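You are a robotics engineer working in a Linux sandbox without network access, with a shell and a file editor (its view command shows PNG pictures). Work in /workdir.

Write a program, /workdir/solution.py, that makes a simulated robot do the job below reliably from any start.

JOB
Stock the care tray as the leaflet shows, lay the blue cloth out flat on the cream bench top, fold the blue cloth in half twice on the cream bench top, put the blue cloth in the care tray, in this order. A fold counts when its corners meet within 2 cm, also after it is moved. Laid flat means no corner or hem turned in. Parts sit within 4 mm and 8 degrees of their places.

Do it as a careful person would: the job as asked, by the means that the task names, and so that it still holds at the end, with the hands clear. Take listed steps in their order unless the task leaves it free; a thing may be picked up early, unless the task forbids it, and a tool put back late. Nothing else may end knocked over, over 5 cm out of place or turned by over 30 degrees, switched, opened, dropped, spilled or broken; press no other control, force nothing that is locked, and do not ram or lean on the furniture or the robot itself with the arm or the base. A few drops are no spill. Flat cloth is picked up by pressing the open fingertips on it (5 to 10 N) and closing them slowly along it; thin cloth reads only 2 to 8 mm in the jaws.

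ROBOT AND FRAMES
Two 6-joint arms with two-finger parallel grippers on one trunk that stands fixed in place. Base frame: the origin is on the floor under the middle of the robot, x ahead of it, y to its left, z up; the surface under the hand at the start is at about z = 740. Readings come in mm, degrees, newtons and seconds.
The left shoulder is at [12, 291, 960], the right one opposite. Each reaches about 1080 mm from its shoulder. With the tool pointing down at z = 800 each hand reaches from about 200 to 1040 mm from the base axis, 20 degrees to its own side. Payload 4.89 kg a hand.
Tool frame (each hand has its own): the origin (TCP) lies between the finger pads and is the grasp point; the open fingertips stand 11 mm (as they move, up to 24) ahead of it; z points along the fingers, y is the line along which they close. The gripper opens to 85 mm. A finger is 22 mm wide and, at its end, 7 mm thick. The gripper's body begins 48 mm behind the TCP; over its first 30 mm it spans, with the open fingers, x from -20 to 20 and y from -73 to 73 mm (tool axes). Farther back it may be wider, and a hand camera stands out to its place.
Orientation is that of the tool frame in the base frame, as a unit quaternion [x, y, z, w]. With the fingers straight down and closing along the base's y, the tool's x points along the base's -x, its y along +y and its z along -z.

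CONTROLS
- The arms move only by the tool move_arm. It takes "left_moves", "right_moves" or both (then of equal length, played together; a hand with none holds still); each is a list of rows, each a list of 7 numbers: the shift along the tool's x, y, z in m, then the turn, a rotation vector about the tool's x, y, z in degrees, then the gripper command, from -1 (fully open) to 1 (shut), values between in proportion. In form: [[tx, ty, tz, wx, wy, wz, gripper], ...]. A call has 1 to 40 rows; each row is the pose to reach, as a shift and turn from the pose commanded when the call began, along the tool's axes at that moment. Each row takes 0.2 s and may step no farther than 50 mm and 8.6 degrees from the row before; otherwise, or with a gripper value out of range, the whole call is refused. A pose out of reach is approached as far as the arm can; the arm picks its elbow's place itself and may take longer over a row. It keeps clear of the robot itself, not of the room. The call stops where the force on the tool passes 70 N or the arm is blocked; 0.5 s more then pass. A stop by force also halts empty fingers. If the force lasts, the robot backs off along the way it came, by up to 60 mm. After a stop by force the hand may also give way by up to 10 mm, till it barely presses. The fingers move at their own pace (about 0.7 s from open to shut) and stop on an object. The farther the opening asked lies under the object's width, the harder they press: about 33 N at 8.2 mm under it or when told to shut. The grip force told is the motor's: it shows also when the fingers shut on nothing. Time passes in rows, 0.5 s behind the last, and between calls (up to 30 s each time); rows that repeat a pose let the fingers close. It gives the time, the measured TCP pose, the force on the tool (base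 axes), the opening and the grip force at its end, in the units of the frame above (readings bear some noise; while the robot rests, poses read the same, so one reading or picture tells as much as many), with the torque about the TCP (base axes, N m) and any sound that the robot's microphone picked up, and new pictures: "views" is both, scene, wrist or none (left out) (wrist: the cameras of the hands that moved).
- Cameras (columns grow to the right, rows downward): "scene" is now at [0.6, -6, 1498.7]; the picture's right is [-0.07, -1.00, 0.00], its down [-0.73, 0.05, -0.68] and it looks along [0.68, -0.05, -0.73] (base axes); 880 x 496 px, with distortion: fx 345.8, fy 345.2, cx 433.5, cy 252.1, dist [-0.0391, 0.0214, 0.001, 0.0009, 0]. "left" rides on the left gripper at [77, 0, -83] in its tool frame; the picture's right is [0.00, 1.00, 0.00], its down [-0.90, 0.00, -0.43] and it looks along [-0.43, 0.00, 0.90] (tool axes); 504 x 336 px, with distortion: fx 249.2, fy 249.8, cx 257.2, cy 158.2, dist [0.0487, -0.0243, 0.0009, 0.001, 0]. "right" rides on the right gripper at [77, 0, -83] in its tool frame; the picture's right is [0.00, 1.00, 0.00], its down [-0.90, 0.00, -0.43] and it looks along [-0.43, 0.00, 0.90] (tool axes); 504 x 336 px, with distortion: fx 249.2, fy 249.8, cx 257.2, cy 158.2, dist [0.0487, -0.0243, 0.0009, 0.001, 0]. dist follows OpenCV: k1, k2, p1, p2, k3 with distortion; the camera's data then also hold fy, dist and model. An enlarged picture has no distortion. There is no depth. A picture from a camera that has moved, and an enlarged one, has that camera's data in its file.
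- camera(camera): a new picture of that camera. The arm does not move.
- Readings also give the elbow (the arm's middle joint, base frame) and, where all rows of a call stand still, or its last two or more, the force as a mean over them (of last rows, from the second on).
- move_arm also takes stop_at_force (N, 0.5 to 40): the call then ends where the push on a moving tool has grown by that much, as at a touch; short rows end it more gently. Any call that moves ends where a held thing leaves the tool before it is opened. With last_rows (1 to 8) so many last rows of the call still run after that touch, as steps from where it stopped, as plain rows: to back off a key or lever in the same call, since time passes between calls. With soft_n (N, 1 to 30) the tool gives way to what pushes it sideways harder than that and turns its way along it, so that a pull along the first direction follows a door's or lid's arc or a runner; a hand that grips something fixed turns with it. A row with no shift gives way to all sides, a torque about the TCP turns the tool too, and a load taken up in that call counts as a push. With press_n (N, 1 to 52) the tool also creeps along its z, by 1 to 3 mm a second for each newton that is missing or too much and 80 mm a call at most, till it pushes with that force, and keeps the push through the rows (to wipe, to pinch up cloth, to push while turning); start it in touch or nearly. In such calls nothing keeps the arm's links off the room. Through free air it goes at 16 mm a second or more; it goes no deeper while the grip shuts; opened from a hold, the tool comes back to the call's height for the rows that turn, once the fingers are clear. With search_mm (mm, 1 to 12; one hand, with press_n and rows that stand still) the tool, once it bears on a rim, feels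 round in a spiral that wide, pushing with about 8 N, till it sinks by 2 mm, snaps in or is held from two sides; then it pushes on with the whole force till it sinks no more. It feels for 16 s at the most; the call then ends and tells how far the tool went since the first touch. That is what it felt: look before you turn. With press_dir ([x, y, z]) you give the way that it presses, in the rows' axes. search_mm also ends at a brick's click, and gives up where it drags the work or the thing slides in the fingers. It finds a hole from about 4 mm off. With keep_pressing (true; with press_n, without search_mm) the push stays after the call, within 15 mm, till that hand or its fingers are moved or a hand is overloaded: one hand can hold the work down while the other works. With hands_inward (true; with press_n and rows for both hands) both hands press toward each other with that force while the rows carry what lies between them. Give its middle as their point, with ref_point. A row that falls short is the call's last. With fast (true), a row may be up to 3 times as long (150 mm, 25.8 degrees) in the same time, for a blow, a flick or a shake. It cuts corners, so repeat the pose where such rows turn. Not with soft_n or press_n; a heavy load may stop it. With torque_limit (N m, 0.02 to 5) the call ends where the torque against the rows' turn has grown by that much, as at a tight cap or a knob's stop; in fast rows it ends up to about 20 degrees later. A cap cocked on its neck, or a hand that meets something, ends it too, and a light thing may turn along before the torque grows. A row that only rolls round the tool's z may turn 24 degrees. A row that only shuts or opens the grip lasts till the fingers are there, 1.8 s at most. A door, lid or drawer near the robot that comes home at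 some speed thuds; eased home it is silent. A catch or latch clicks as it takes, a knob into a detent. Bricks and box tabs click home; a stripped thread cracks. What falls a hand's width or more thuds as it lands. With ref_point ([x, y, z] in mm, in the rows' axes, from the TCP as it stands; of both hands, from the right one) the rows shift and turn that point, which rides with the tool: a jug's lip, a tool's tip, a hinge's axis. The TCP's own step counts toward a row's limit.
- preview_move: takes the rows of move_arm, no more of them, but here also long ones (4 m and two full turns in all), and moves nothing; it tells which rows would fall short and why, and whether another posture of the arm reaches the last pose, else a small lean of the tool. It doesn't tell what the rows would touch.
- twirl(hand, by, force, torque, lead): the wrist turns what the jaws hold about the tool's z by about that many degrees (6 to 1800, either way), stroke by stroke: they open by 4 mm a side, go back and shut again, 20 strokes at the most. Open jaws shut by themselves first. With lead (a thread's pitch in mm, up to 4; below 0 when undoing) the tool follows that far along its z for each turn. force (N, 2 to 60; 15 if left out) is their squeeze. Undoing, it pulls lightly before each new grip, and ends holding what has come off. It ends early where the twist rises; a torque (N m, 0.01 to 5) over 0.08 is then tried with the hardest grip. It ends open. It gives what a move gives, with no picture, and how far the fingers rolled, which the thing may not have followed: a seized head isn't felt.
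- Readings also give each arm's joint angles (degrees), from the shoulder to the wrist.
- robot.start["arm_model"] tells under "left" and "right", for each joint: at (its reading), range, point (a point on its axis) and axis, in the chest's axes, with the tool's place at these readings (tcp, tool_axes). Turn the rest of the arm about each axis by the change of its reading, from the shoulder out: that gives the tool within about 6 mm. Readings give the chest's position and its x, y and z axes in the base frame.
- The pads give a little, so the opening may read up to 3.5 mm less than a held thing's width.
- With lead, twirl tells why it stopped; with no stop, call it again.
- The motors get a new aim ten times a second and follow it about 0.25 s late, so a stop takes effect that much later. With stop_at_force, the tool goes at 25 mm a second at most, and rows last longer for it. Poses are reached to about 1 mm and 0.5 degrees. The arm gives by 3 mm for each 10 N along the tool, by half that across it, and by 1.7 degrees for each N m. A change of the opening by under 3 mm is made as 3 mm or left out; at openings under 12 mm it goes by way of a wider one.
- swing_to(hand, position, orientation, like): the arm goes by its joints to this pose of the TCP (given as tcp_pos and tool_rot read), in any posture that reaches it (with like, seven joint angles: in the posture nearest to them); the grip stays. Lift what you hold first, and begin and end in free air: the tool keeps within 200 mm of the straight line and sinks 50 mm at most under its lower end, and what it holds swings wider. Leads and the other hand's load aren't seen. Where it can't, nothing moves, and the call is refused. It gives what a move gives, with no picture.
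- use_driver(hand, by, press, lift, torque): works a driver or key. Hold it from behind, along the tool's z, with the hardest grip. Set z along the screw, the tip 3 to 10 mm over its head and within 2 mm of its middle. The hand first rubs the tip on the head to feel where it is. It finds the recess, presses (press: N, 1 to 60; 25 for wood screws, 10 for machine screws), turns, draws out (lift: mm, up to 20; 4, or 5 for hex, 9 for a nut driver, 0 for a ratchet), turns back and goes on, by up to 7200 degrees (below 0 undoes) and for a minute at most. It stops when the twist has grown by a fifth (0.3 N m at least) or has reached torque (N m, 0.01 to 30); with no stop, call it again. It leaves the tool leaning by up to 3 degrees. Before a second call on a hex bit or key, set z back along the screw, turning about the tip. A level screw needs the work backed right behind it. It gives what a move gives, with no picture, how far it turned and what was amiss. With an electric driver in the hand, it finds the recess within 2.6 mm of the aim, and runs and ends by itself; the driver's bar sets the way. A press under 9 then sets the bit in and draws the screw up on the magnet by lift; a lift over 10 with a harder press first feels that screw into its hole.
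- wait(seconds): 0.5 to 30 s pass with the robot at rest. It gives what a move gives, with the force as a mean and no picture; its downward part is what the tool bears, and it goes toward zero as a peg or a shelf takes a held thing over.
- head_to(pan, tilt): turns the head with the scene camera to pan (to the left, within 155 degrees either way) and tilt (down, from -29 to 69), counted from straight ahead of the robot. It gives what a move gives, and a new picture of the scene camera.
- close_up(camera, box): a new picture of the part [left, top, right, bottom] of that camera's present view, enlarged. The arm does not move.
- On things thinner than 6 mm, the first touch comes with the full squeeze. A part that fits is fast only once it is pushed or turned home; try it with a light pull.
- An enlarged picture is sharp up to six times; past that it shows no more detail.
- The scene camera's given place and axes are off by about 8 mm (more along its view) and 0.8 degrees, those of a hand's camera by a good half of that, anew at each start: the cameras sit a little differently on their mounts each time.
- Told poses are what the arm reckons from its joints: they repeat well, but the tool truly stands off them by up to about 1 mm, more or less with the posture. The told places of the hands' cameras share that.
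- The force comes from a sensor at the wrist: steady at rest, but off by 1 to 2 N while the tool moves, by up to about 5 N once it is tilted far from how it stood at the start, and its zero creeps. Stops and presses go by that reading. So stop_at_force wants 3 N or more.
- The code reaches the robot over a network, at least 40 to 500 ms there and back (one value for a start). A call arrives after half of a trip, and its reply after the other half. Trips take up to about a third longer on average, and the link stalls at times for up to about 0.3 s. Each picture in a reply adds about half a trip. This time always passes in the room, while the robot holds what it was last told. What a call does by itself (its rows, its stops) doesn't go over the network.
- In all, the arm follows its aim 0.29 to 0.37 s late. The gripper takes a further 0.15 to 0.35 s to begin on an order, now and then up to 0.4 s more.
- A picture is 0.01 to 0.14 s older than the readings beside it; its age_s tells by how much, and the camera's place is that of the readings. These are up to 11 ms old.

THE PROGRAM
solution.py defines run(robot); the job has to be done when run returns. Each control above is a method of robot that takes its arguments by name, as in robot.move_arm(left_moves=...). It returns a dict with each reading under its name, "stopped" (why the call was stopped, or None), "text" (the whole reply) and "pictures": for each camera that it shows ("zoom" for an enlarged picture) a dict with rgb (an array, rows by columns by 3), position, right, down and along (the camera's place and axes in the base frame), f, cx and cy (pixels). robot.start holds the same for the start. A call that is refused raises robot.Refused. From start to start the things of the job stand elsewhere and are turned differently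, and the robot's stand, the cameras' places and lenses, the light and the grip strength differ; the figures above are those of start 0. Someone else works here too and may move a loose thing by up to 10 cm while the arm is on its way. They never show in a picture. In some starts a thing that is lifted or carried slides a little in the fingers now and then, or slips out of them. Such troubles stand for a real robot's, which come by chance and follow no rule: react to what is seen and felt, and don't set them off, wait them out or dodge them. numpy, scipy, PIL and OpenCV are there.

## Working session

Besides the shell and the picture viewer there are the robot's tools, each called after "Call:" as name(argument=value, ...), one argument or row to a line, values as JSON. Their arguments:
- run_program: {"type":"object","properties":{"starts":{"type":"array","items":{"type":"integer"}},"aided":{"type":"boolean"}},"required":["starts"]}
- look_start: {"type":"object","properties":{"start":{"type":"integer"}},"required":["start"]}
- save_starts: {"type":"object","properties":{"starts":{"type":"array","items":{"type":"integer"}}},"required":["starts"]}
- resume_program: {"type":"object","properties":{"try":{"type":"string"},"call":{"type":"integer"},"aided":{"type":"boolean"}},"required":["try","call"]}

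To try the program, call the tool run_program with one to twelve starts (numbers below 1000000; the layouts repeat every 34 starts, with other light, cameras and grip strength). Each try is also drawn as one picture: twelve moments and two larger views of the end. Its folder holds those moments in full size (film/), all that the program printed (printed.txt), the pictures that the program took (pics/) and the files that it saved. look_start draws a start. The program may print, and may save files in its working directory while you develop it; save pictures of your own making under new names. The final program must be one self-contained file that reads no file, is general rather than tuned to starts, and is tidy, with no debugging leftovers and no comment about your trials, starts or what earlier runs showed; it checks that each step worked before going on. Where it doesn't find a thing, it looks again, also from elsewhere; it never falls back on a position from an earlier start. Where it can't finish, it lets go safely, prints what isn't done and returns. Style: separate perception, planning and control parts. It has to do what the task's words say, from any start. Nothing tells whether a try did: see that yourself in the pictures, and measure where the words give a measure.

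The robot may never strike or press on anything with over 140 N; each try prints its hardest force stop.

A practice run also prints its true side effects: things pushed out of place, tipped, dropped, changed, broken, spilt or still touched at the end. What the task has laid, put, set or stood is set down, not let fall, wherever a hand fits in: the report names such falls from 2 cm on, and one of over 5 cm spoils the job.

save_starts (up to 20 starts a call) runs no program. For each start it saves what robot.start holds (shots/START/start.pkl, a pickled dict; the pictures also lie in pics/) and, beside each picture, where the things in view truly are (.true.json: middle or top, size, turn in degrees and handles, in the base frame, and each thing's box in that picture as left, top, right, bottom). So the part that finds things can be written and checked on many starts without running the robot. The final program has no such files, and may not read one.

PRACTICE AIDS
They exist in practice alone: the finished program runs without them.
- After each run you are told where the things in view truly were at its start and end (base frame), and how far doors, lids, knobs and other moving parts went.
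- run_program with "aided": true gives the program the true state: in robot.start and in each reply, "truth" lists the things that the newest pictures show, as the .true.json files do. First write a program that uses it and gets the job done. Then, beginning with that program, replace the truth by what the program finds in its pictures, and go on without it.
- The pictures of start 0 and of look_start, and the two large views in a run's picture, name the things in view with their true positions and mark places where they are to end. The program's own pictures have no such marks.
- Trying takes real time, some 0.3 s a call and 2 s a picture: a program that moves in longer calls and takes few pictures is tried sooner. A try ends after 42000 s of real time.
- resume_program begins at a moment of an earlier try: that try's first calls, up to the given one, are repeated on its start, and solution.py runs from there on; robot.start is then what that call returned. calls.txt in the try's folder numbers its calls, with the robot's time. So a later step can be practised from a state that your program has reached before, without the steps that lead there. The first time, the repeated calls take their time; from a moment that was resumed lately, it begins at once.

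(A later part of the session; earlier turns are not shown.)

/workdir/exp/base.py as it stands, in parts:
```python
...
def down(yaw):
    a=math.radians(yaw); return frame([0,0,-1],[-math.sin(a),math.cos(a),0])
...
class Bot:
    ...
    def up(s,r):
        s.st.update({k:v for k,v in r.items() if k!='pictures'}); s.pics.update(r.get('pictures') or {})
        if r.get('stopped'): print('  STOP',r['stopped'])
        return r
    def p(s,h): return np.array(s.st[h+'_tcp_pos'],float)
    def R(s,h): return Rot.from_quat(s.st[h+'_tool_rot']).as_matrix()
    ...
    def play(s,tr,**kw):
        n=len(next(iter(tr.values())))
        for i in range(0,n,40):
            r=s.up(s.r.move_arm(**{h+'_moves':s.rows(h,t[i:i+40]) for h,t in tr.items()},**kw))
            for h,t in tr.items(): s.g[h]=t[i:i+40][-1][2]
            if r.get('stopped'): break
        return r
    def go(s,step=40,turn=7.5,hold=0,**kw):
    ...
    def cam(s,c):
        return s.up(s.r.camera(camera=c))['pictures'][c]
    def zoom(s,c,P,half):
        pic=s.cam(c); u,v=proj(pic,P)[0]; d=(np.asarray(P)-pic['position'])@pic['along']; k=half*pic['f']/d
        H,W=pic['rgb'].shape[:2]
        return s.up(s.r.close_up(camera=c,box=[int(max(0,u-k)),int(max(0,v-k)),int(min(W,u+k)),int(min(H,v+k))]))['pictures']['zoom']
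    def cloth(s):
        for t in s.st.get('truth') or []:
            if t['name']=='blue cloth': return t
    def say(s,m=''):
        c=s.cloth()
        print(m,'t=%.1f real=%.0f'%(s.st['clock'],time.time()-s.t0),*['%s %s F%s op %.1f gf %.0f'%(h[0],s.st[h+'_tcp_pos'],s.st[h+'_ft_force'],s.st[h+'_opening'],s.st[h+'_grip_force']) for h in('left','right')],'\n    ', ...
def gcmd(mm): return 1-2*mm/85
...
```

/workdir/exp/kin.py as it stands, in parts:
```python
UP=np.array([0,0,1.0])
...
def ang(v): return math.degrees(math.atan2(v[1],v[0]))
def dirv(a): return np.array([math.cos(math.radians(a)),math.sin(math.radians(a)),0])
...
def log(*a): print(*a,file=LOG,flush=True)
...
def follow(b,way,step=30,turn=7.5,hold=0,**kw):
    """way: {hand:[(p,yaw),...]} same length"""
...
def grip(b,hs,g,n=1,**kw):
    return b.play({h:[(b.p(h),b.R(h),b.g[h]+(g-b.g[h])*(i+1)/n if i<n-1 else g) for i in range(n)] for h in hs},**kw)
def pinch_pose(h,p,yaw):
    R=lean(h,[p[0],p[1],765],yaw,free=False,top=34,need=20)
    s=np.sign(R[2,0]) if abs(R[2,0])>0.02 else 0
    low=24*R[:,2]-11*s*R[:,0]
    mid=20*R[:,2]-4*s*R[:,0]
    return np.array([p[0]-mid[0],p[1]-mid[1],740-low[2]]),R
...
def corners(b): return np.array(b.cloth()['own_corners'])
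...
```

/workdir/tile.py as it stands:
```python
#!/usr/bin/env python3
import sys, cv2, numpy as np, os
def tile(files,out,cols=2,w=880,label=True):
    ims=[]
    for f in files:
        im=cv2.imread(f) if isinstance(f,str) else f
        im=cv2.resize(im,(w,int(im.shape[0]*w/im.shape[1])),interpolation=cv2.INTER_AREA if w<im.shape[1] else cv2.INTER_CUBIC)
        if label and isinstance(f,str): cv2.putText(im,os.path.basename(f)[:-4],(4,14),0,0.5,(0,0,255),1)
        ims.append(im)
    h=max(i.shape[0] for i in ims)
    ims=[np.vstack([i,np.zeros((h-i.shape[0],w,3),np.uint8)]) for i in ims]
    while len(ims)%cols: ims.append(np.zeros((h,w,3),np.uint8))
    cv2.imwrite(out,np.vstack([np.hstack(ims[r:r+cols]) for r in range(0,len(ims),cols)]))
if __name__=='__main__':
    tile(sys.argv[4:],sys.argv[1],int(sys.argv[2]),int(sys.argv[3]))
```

View /workdir/v/a.png

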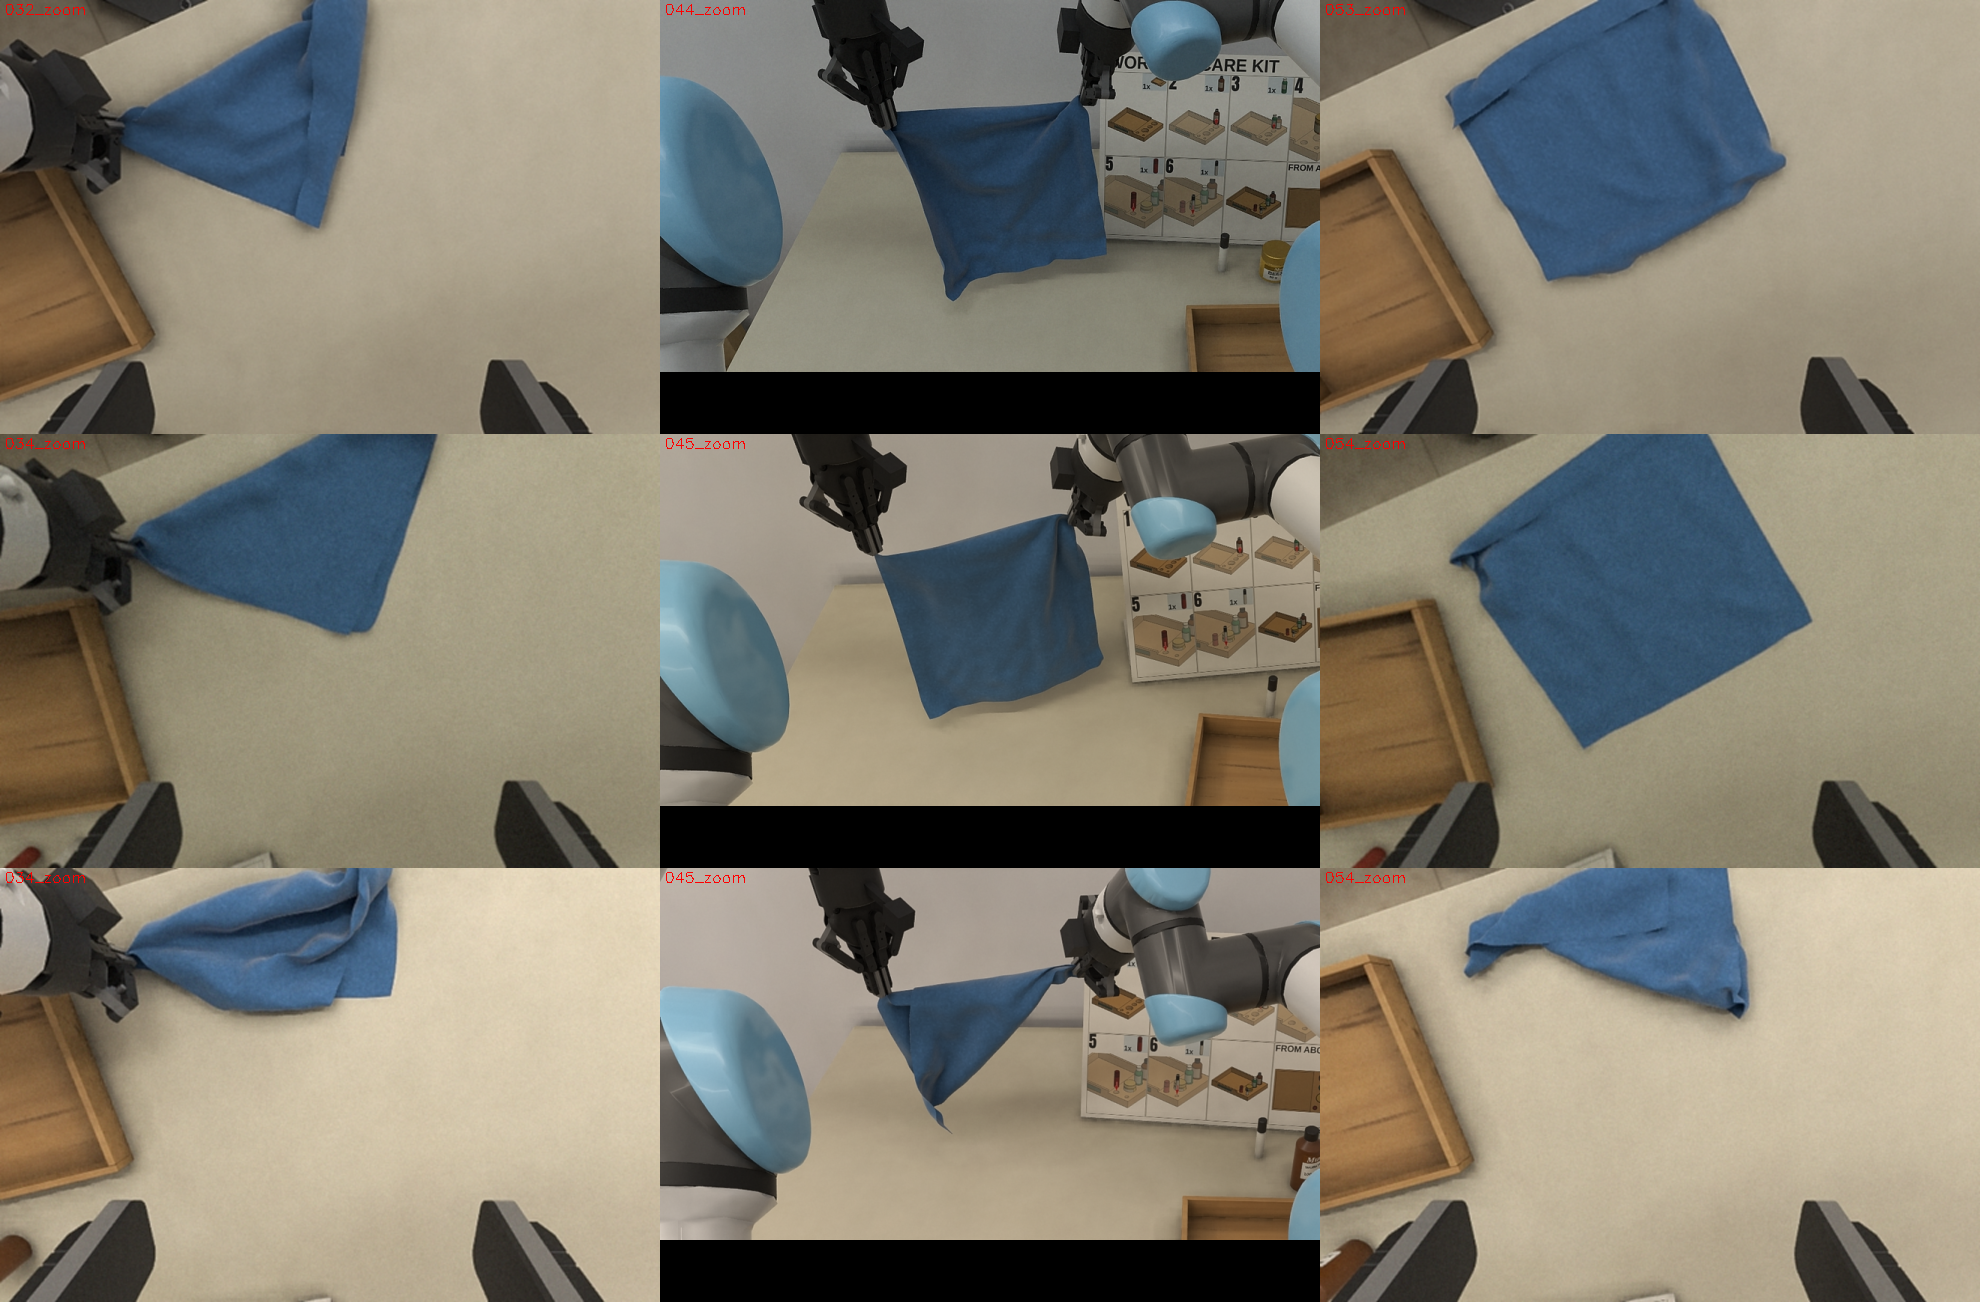

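```bash
cd /workdir; cat runs/006_start1/calls.txt | sed -n 1,20p | tr '\n' ';'; cat >> exp/kin.py <<'E'
def pinch3(b,pts,w=45,force=6,n=1):
    P={h:pinch_pose(h,p,yaw) for h,(p,yaw) in pts.items()}
    for h in P: b.g[h]=gcmd(w)
    follow(b,{h:[(P[h][0]+[0,0,50],P[h][1])] for h in P},step=45)
    follow(b,{h:[(P[h][0]+[0,0,-1],P[h][1])] for h in P},step=20); b.say('down')
    b.play({h:[(b.p(h),b.R(h),g) for g in [b.g[h]]*2+[b.g[h]+(1-b.g[h])*(i+1)/n for i in range(n-1)]+[1.0]] for h in P},press_n=force)
def tipzoom(b,hs):
    for h in hs: b.up(b.r.close_up(camera=h,box=[190,120,325,260]))
def leaned(yaw,toward,t):
    return Rot.from_rotvec(np.cross(dirv(toward),UP)*math.radians(t)).as_matrix()@down(yaw)
def tcp_for(tip,R,gap=0):
    s=np.sign(R[2,0]) if abs(R[2,0])>0.02 else 0
    low=24*R[:,2]-11*s*R[:,0]; mid=20*R[:,2]-4*s*R[:,0]
    return np.array([tip[0]-mid[0],tip[1]-mid[1],740+gap-low[2]])
def scenezoom(b,c,half=230): return b.zoom('scene',[c[0],c[1],740],half)
E
cat > exp/e4.py <<'E'
def run(robot):
    b=Bot(robot); b.cam('scene'); b.say()
    C=corners(b); cl,cr=C[0],C[1]
    rid=ang(cl-cr); inR=rid+45; inL=rid+135
    o=15
    pinch3(b,{'left':(cl+dirv(inL)*o,inL-180),'right':(cr+dirv(inR)*o,inR-180)},w=50); b.say('pinched')
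    tipzoom(b,['left','right'])
    D=np.linalg.norm((cl+dirv(inL)*o-cr-dirv(inR)*o)[:2])+3
    u=dirv(rid); back=dirv(rid-90); endR=np.array([600,0,0.])
    def pose(s,hh,yr,yl): return {'right':(endR+back*s+UP*(740+hh),rid+yr),'left':(endR+u*D+back*s+UP*(740+hh),rid+yl)}
    def seq(ps,**k): follow(b,{h:[p[h] for p in ps] for h in('left','right')},**k)
    seq([pose(250,80,-135,-45),pose(260,250,-160,-20),pose(300,345,-180,0)],step=30,hold=4); b.say('hang')
    b.zoom('scene',(b.p('left')+b.p('right'))/2-[0,0,140],230)
    seq([pose(340,335,-180,0),pose(305,305,-185,5),pose(160,165,-205,25),pose(35,45,-225,45),pose(0,28,-225,45)],step=25); b.say('laid')
    tipzoom(b,['left','right'])
    grip(b,['left','right'],gcmd(30)); tipzoom(b,['left','right'])
    b.go(left=(b.p('left')+[0,0,60],),right=(b.p('right')+[0,0,60],)); tipzoom(b,['left','right'])
    b.go(right=([450,-300,950],down(0)),left=([520,560,950],down(0)),step=45)
    scenezoom(b,b.cloth()['centre']); b.say('released')
E
cat exp/base.py exp/kin.py exp/e4.py > solution.py
```

```text
1 2.1 s move_arm;2 5.3 s move_arm;3 6.8 s move_arm;4 14.6 s move_arm;5 19.3 s move_arm;6 19.4 s camera;7 19.6 s close_up;8 24.4 s move_arm;9 27.5 s move_arm;10 27.6 s camera;11 27.7 s close_up;12 29.7 s move_arm;13 31.0 s move_arm;14 38.8 s move_arm;15 38.9 s camera;16 39.1 s close_up;17 40.7 s move_arm;18 44.0 s move_arm;19 44.1 s camera;20 44.2 s close_up;
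```

Call:
resume_program(
  try="006_start12",
  call=42,
  aided=true,
)

```text
start 12: the program ran to its end; ended at 118 s after 21 calls; force stops 0; side effects: none; picture: runs/007_start12/film.png
truly, at the start (base frame, mm): care tray middle [716.0, -210.0, 760.0], turned -100.0 degrees; worktop oil bottle middle [566.0, -492.0, 793.0], turned 49.0 degrees; wood soap bottle middle [714.0, -458.0, 789.0], turned -42.0 degrees; beeswax jar middle [818.0, -490.0, 766.0], turned 66.0 degrees; touch-up stick middle [884.0, -255.0, 775.0], turned 49.0 degrees; touch-up pen middle [889.0, -192.0, 776.0], turned -90.0 degrees; blue cloth middle [691.0, 133.0, 760.0], its own corners [[640.0, 230.0, 745.0], [685.0, 139.0, 741.0], [811.0, 82.0, 741.0], [640.0, 160.0, 781.0]], 19% lying open; cream bench top top [930.0, -50.0, 740.0], turned -90.0 degrees; care tray top [724.0, -165.0, 746.0], turned -100.0 degrees
truly, at the end (base frame, mm): care tray middle [716.0, -210.0, 760.0], turned -100.0 degrees; worktop oil bottle middle [566.0, -492.0, 793.0], turned 49.0 degrees; touch-up stick middle [884.0, -255.0, 775.0], turned 49.0 degrees; touch-up pen middle [889.0, -192.0, 776.0], turned -90.0 degrees; blue cloth middle [678.0, 160.0, 744.0], its own corners [[557.0, 277.0, 760.0], [622.0, 1.0, 744.0], [842.0, 58.0, 743.0], [705.0, 308.0, 741.0]], 74% lying open; cream bench top top [930.0, -50.0, 740.0], turned -90.0 degrees; care tray top [724.0, -165.0, 746.0], turned -100.0 degrees
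```

```bash
cd /workdir; D=$(ls -d runs/* | tail -1); echo $D; cat $D/log.txt | cut -c1-230; tail -n +43 $D/calls.txt | tr '\n' ';'; ./tile.py v/a.png 4 480 $(ls $D/pics/*_zoom.png | tail -10)
```

```text
runs/007_start12
 t=85.8 real=1 l [755.7, 163.4, 1111.0] F[0.3, 0.2, 0.2] op 84.9 gf 0 r [449.7, -299.5, 1000.5] F[-0.2, 0.0, 0.8] op 40.5 gf 0 
     ([[797.0, 328.0, 741.0], [843.0, 43.0, 749.0], [616.0, 6.0, 750.0], [571.0, 266.0, 752.0]], 0.85, 760.0)
down t=91.4 real=5 l [788.2, 316.2, 762.6] F[0.2, 0.2, 0.3] op 49.9 gf 0 r [831.4, 51.7, 762.4] F[0.2, 0.1, 0.5] op 50.4 gf 0 
     ([[797.0, 328.0, 741.0], [843.0, 44.0, 750.0], [616.0, 6.0, 750.0], [571.0, 266.0, 752.0]], 0.86, 760.0)
pinched t=95.2 real=21 l [788.8, 315.4, 765.0] F[0.5, -1.9, 7.3] op 2.1 gf 31 r [832.1, 52.1, 765.2] F[-0.7, 1.4, 5.1] op 1.6 gf 32 
     ([[796.0, 326.0, 758.0], [834.0, 51.0, 742.0], [615.0, -4.0, 755.0], [578.0, 266.0, 752.0]], 0.78, 765.0)
   short left 4.8
   short right 4.8
hang t=100.2 real=45 l [854.4, 313.3, 1080.7] F[0.2, -0.2, 0.1] op 2.1 gf 32 r [895.7, 47.2, 1080.3] F[0.8, 1.6, -0.1] op 1.6 gf 32 
     ([[851.0, 325.0, 1074.0], [906.0, 51.0, 1061.0], [875.0, 49.0, 808.0], [824.0, 304.0, 813.0]], 0.1, 1076.0)
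laid t=106.2 real=80 l [556.9, 266.6, 768.7] F[1.4, -3.3, 0.9] op 2.1 gf 32 r [599.3, 1.1, 768.5] F[-0.6, 3.6, 0.4] op 1.6 gf 32 
     ([[546.0, 273.0, 762.0], [597.0, -1.0, 746.0], [842.0, 58.0, 742.0], [710.0, 310.0, 741.0]], 0.72, 765.0)
released t=116.7 real=108 l [520.5, 559.9, 950.1] F[0.1, -0.5, -0.2] op 29.9 gf 0 r [448.0, -298.4, 951.0] F[-0.8, 0.4, 0.4] op 29.7 gf 0 
     ([[557.0, 277.0, 760.0], [622.0, 1.0, 744.0], [842.0, 58.0, 743.0], [705.0, 308.0, 741.0]], 0.74, 773.0)
43 86.2 s camera;44 89.9 s move_arm;45 91.4 s move_arm;46 95.2 s move_arm;47 95.5 s close_up;48 95.9 s close_up;49 100.2 s move_arm;50 100.5 s camera;51 100.9 s close_up;52 106.2 s move_arm;53 106.5 s close_up;54 106.9 s close_up;55 108.8 s move_arm;56 109.0 s close_up;57 109.4 s close_up;58 110.9 s move_arm;59 111.1 s close_up;60 111.5 s close_up;61 116.7 s move_arm;62 117.0 s camera;63 117.4 s close_up;
```

View /workdir/v/a.png

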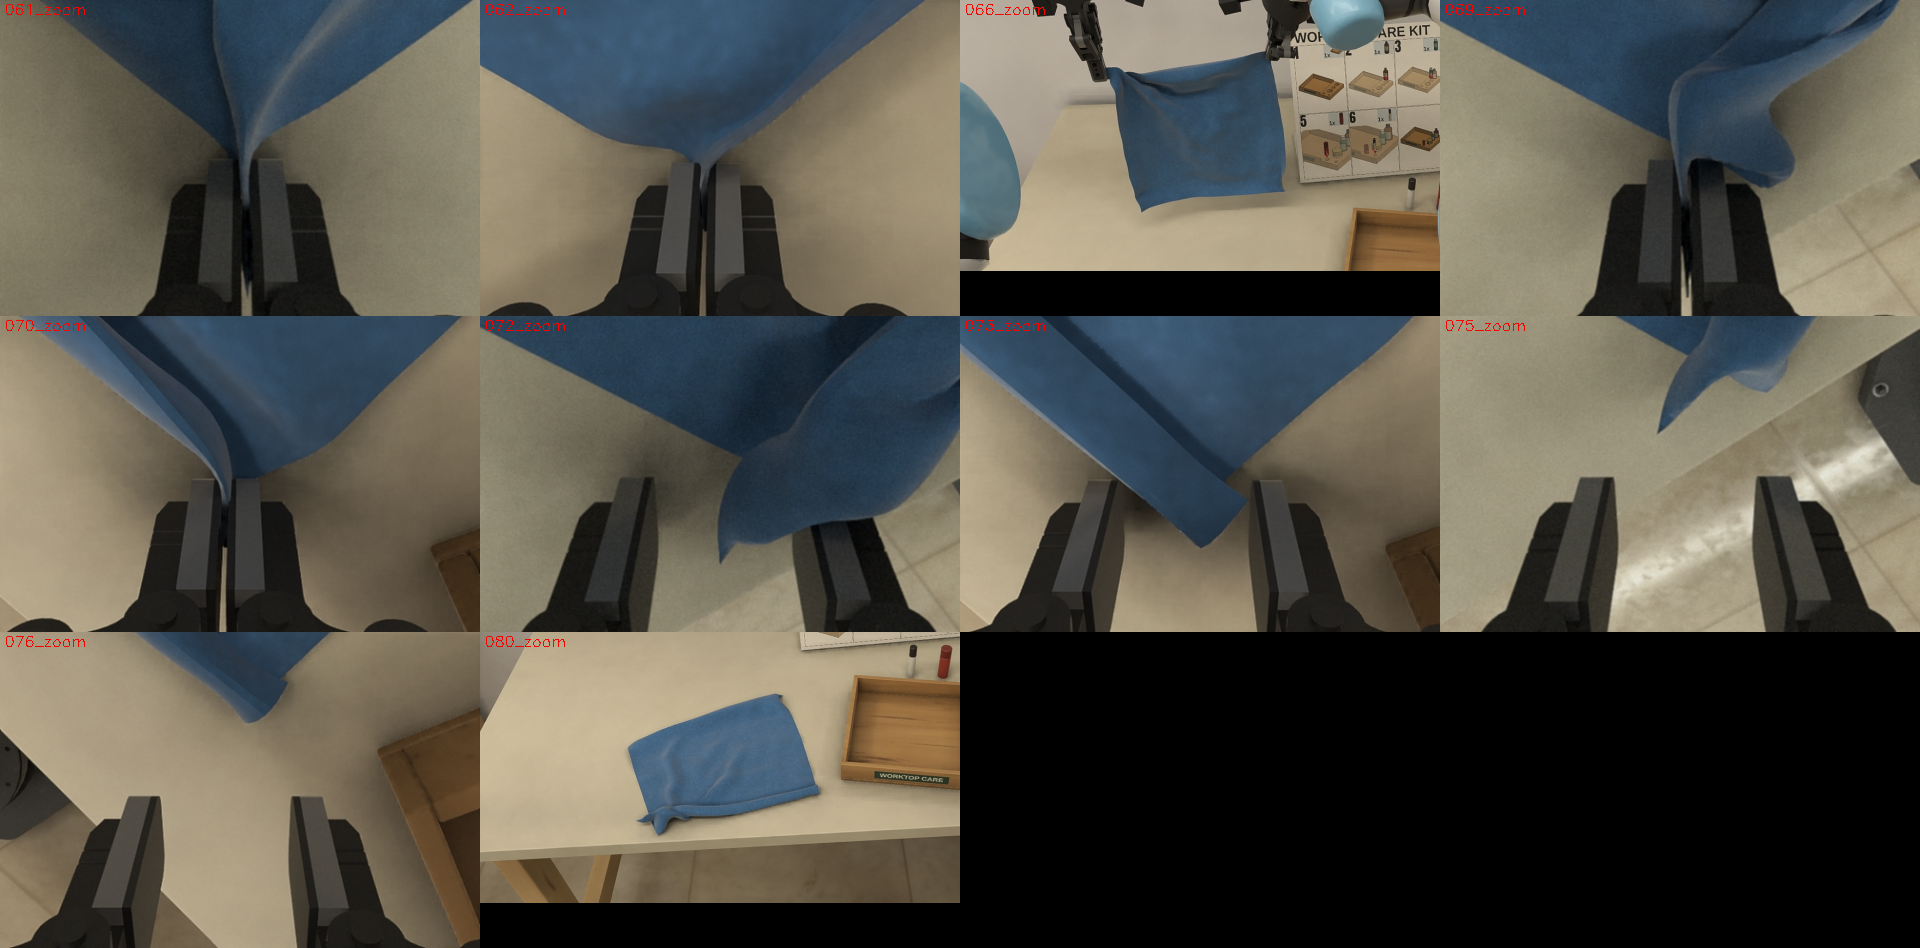

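```bash
cd /workdir; cat > exp/e5.py <<'E'
def run(robot):
    b=Bot(robot); b.cam('scene'); b.say()
    C=corners(b); cl,cr=C[0],C[1]
    rid=ang(cl-cr); inR=rid+45; inL=rid+135
    oL,oR=15,10
    pinch3(b,{'left':(cl+dirv(inL)*oL,inL-360),'right':(cr+dirv(inR)*oR,inR)},w=50); b.say('pinched')
    tipzoom(b,['left','right'])
    D=np.linalg.norm((cl+dirv(inL)*oL-cr-dirv(inR)*oR)[:2])+1
    rid=92
    u=dirv(rid); back=dirv(rid+90); endR=np.array([860,15,0.])
    def pose(s,hh): return {'right':(endR+back*s+UP*(740+hh),rid+45),'left':(endR+u*D+back*s+UP*(740+hh),rid+135-360)}
    def seq(ps,**k): follow(b,{h:[p[h] for p in ps] for h in('left','right')},**k)
    seq([pose(60,120),pose(200,300),pose(280,330)],step=35,hold=4); b.say('hang')
    b.zoom('scene',(b.p('left')+b.p('right'))/2-[0,0,140],230)
    C=corners(b); Lh=b.p('left')[2]-C[2:,2].mean(); log('Lh',Lh)
    seq([pose(345,Lh+10),pose(270,Lh-30),pose(30,45),pose(0,26)],step=22); b.say('laid')
    tipzoom(b,['left','right'])
    grip(b,['left','right'],gcmd(50)); tipzoom(b,['left','right'])
    b.go(left=(b.p('left')+[0,0,60],),right=(b.p('right')+[0,0,60],)); tipzoom(b,['left','right'])
    follow(b,{'right':[([650,-300,950],135)],'left':[([620,560,950],-135)]},step=48)
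    scenezoom(b,b.cloth()['centre']); b.say('released')
E
cat exp/base.py exp/kin.py exp/e5.py > solution.py; cat > last.sh <<'E'
#!/bin/bash
# usage: last.sh nzooms cols width
cd /workdir; D=$(ls -d runs/* | tail -1); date; echo $D; sed -E 's/\.0([],])/\1/g; s/ real=[0-9]+//' $D/log.txt | cut -c1-200; ./tile.py v/a.png $2 $3 $(ls $D/pics/*_zoom.png | tail -$1)
E
chmod +x last.sh
```

```text
(no output)
```

Call:
resume_program(
  try="006_start12",
  call=42,
  aided=true,
)

```text
start 12: the program ran to its end; ended at 117 s after 21 calls; force stops 0; side effects: none; picture: runs/008_start12/film.png
truly, at the start (base frame, mm): care tray middle [716.0, -210.0, 760.0], turned -100.0 degrees; worktop oil bottle middle [566.0, -492.0, 793.0], turned 49.0 degrees; wood soap bottle middle [714.0, -458.0, 789.0], turned -42.0 degrees; beeswax jar middle [818.0, -490.0, 766.0], turned 66.0 degrees; touch-up stick middle [884.0, -255.0, 775.0], turned 49.0 degrees; touch-up pen middle [889.0, -192.0, 776.0], turned -90.0 degrees; blue cloth middle [691.0, 133.0, 760.0], its own corners [[640.0, 230.0, 745.0], [685.0, 139.0, 741.0], [811.0, 82.0, 741.0], [640.0, 160.0, 781.0]], 19% lying open; cream bench top top [930.0, -50.0, 740.0], turned -90.0 degrees; care tray top [724.0, -165.0, 746.0], turned -100.0 degrees
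truly, at the end (base frame, mm): care tray middle [716.0, -210.0, 760.0], turned -100.0 degrees; worktop oil bottle middle [566.0, -492.0, 793.0], turned 49.0 degrees; wood soap bottle middle [714.0, -458.0, 789.0], turned -42.0 degrees; beeswax jar middle [818.0, -490.0, 766.0], turned 66.0 degrees; touch-up stick middle [884.0, -255.0, 775.0], turned 49.0 degrees; touch-up pen middle [889.0, -192.0, 776.0], turned -90.0 degrees; blue cloth middle [723.0, 147.0, 742.0], its own corners [[861.0, 298.0, 761.0], [869.0, 19.0, 749.0], [589.0, -9.0, 744.0], [579.0, 283.0, 741.0]], 92% lying open; cream bench top top [930.0, -50.0, 740.0], turned -90.0 degrees; care tray top [724.0, -165.0, 746.0], turned -100.0 degrees
```

```bash
/workdir/last.sh 10 4 480
```

```text
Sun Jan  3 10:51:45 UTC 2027
runs/008_start12
 t=85.8 l [755.5, 163.4, 1111] F[0.3, 0.2, 0.2] op 84.9 gf 0 r [449.5, -299.7, 1000.4] F[-0.2, 0, 0.8] op 40.5 gf 0 
     ([[797, 328, 741], [843, 43, 749], [616, 6, 750], [571, 266, 752]], 0.85, 760.0)
down t=92.7 l [788.7, 316.3, 763.1] F[0.4, 0.2, 0.5] op 49.9 gf 0 r [837.1, 46.4, 763] F[-0.2, -0.4, 0.5] op 50.4 gf 0 
     ([[797, 328, 741], [843, 43, 749], [616, 6, 750], [571, 266, 752]], 0.85, 760.0)
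pinched t=96.1 l [789.2, 314.7, 765] F[-0.1, -2.6, 8.2] op 2.1 gf 32 r [837.7, 47, 764.6] F[-0.8, 2.3, 4.9] op 1.6 gf 32 
     ([[797, 326, 761], [838, 47, 747], [613, 4, 750], [586, 270, 752]], 0.77, 762.0)
   short left 4.0
hang t=101.4 l [571.3, 274.7, 1066.8] F[0.3, -0.3, 0.3] op 2.1 gf 32 r [579.7, 7.3, 1066.8] F[0.3, 1.1, -0.3] op 1.6 gf 32 
     ([[580, 285, 1063], [580, 8, 1049], [533, 5, 807], [525, 275, 801]], 0.15, 1063.0)
Lh 263.29999999999995
laid t=107.9 l [850.8, 286.6, 766.7] F[-0.1, -1.2, 0.6] op 2.1 gf 32 r [859.8, 15.8, 765.6] F[-0.2, 1.5, 0.3] op 1.6 gf 32 
     ([[860, 296, 763], [860, 17, 748], [589, -9, 744], [579, 283, 741]], 0.87, 763.0)
released t=116.3 l [620.7, 561.8, 950] F[0.6, 0, 0] op 49.7 gf 0 r [649.4, -300.8, 950.5] F[-0.5, 0.2, 0] op 49.7 gf 0 
     ([[861, 298, 761], [869, 19, 749], [589, -9, 744], [579, 283, 741]], 0.92, 761.0)
```

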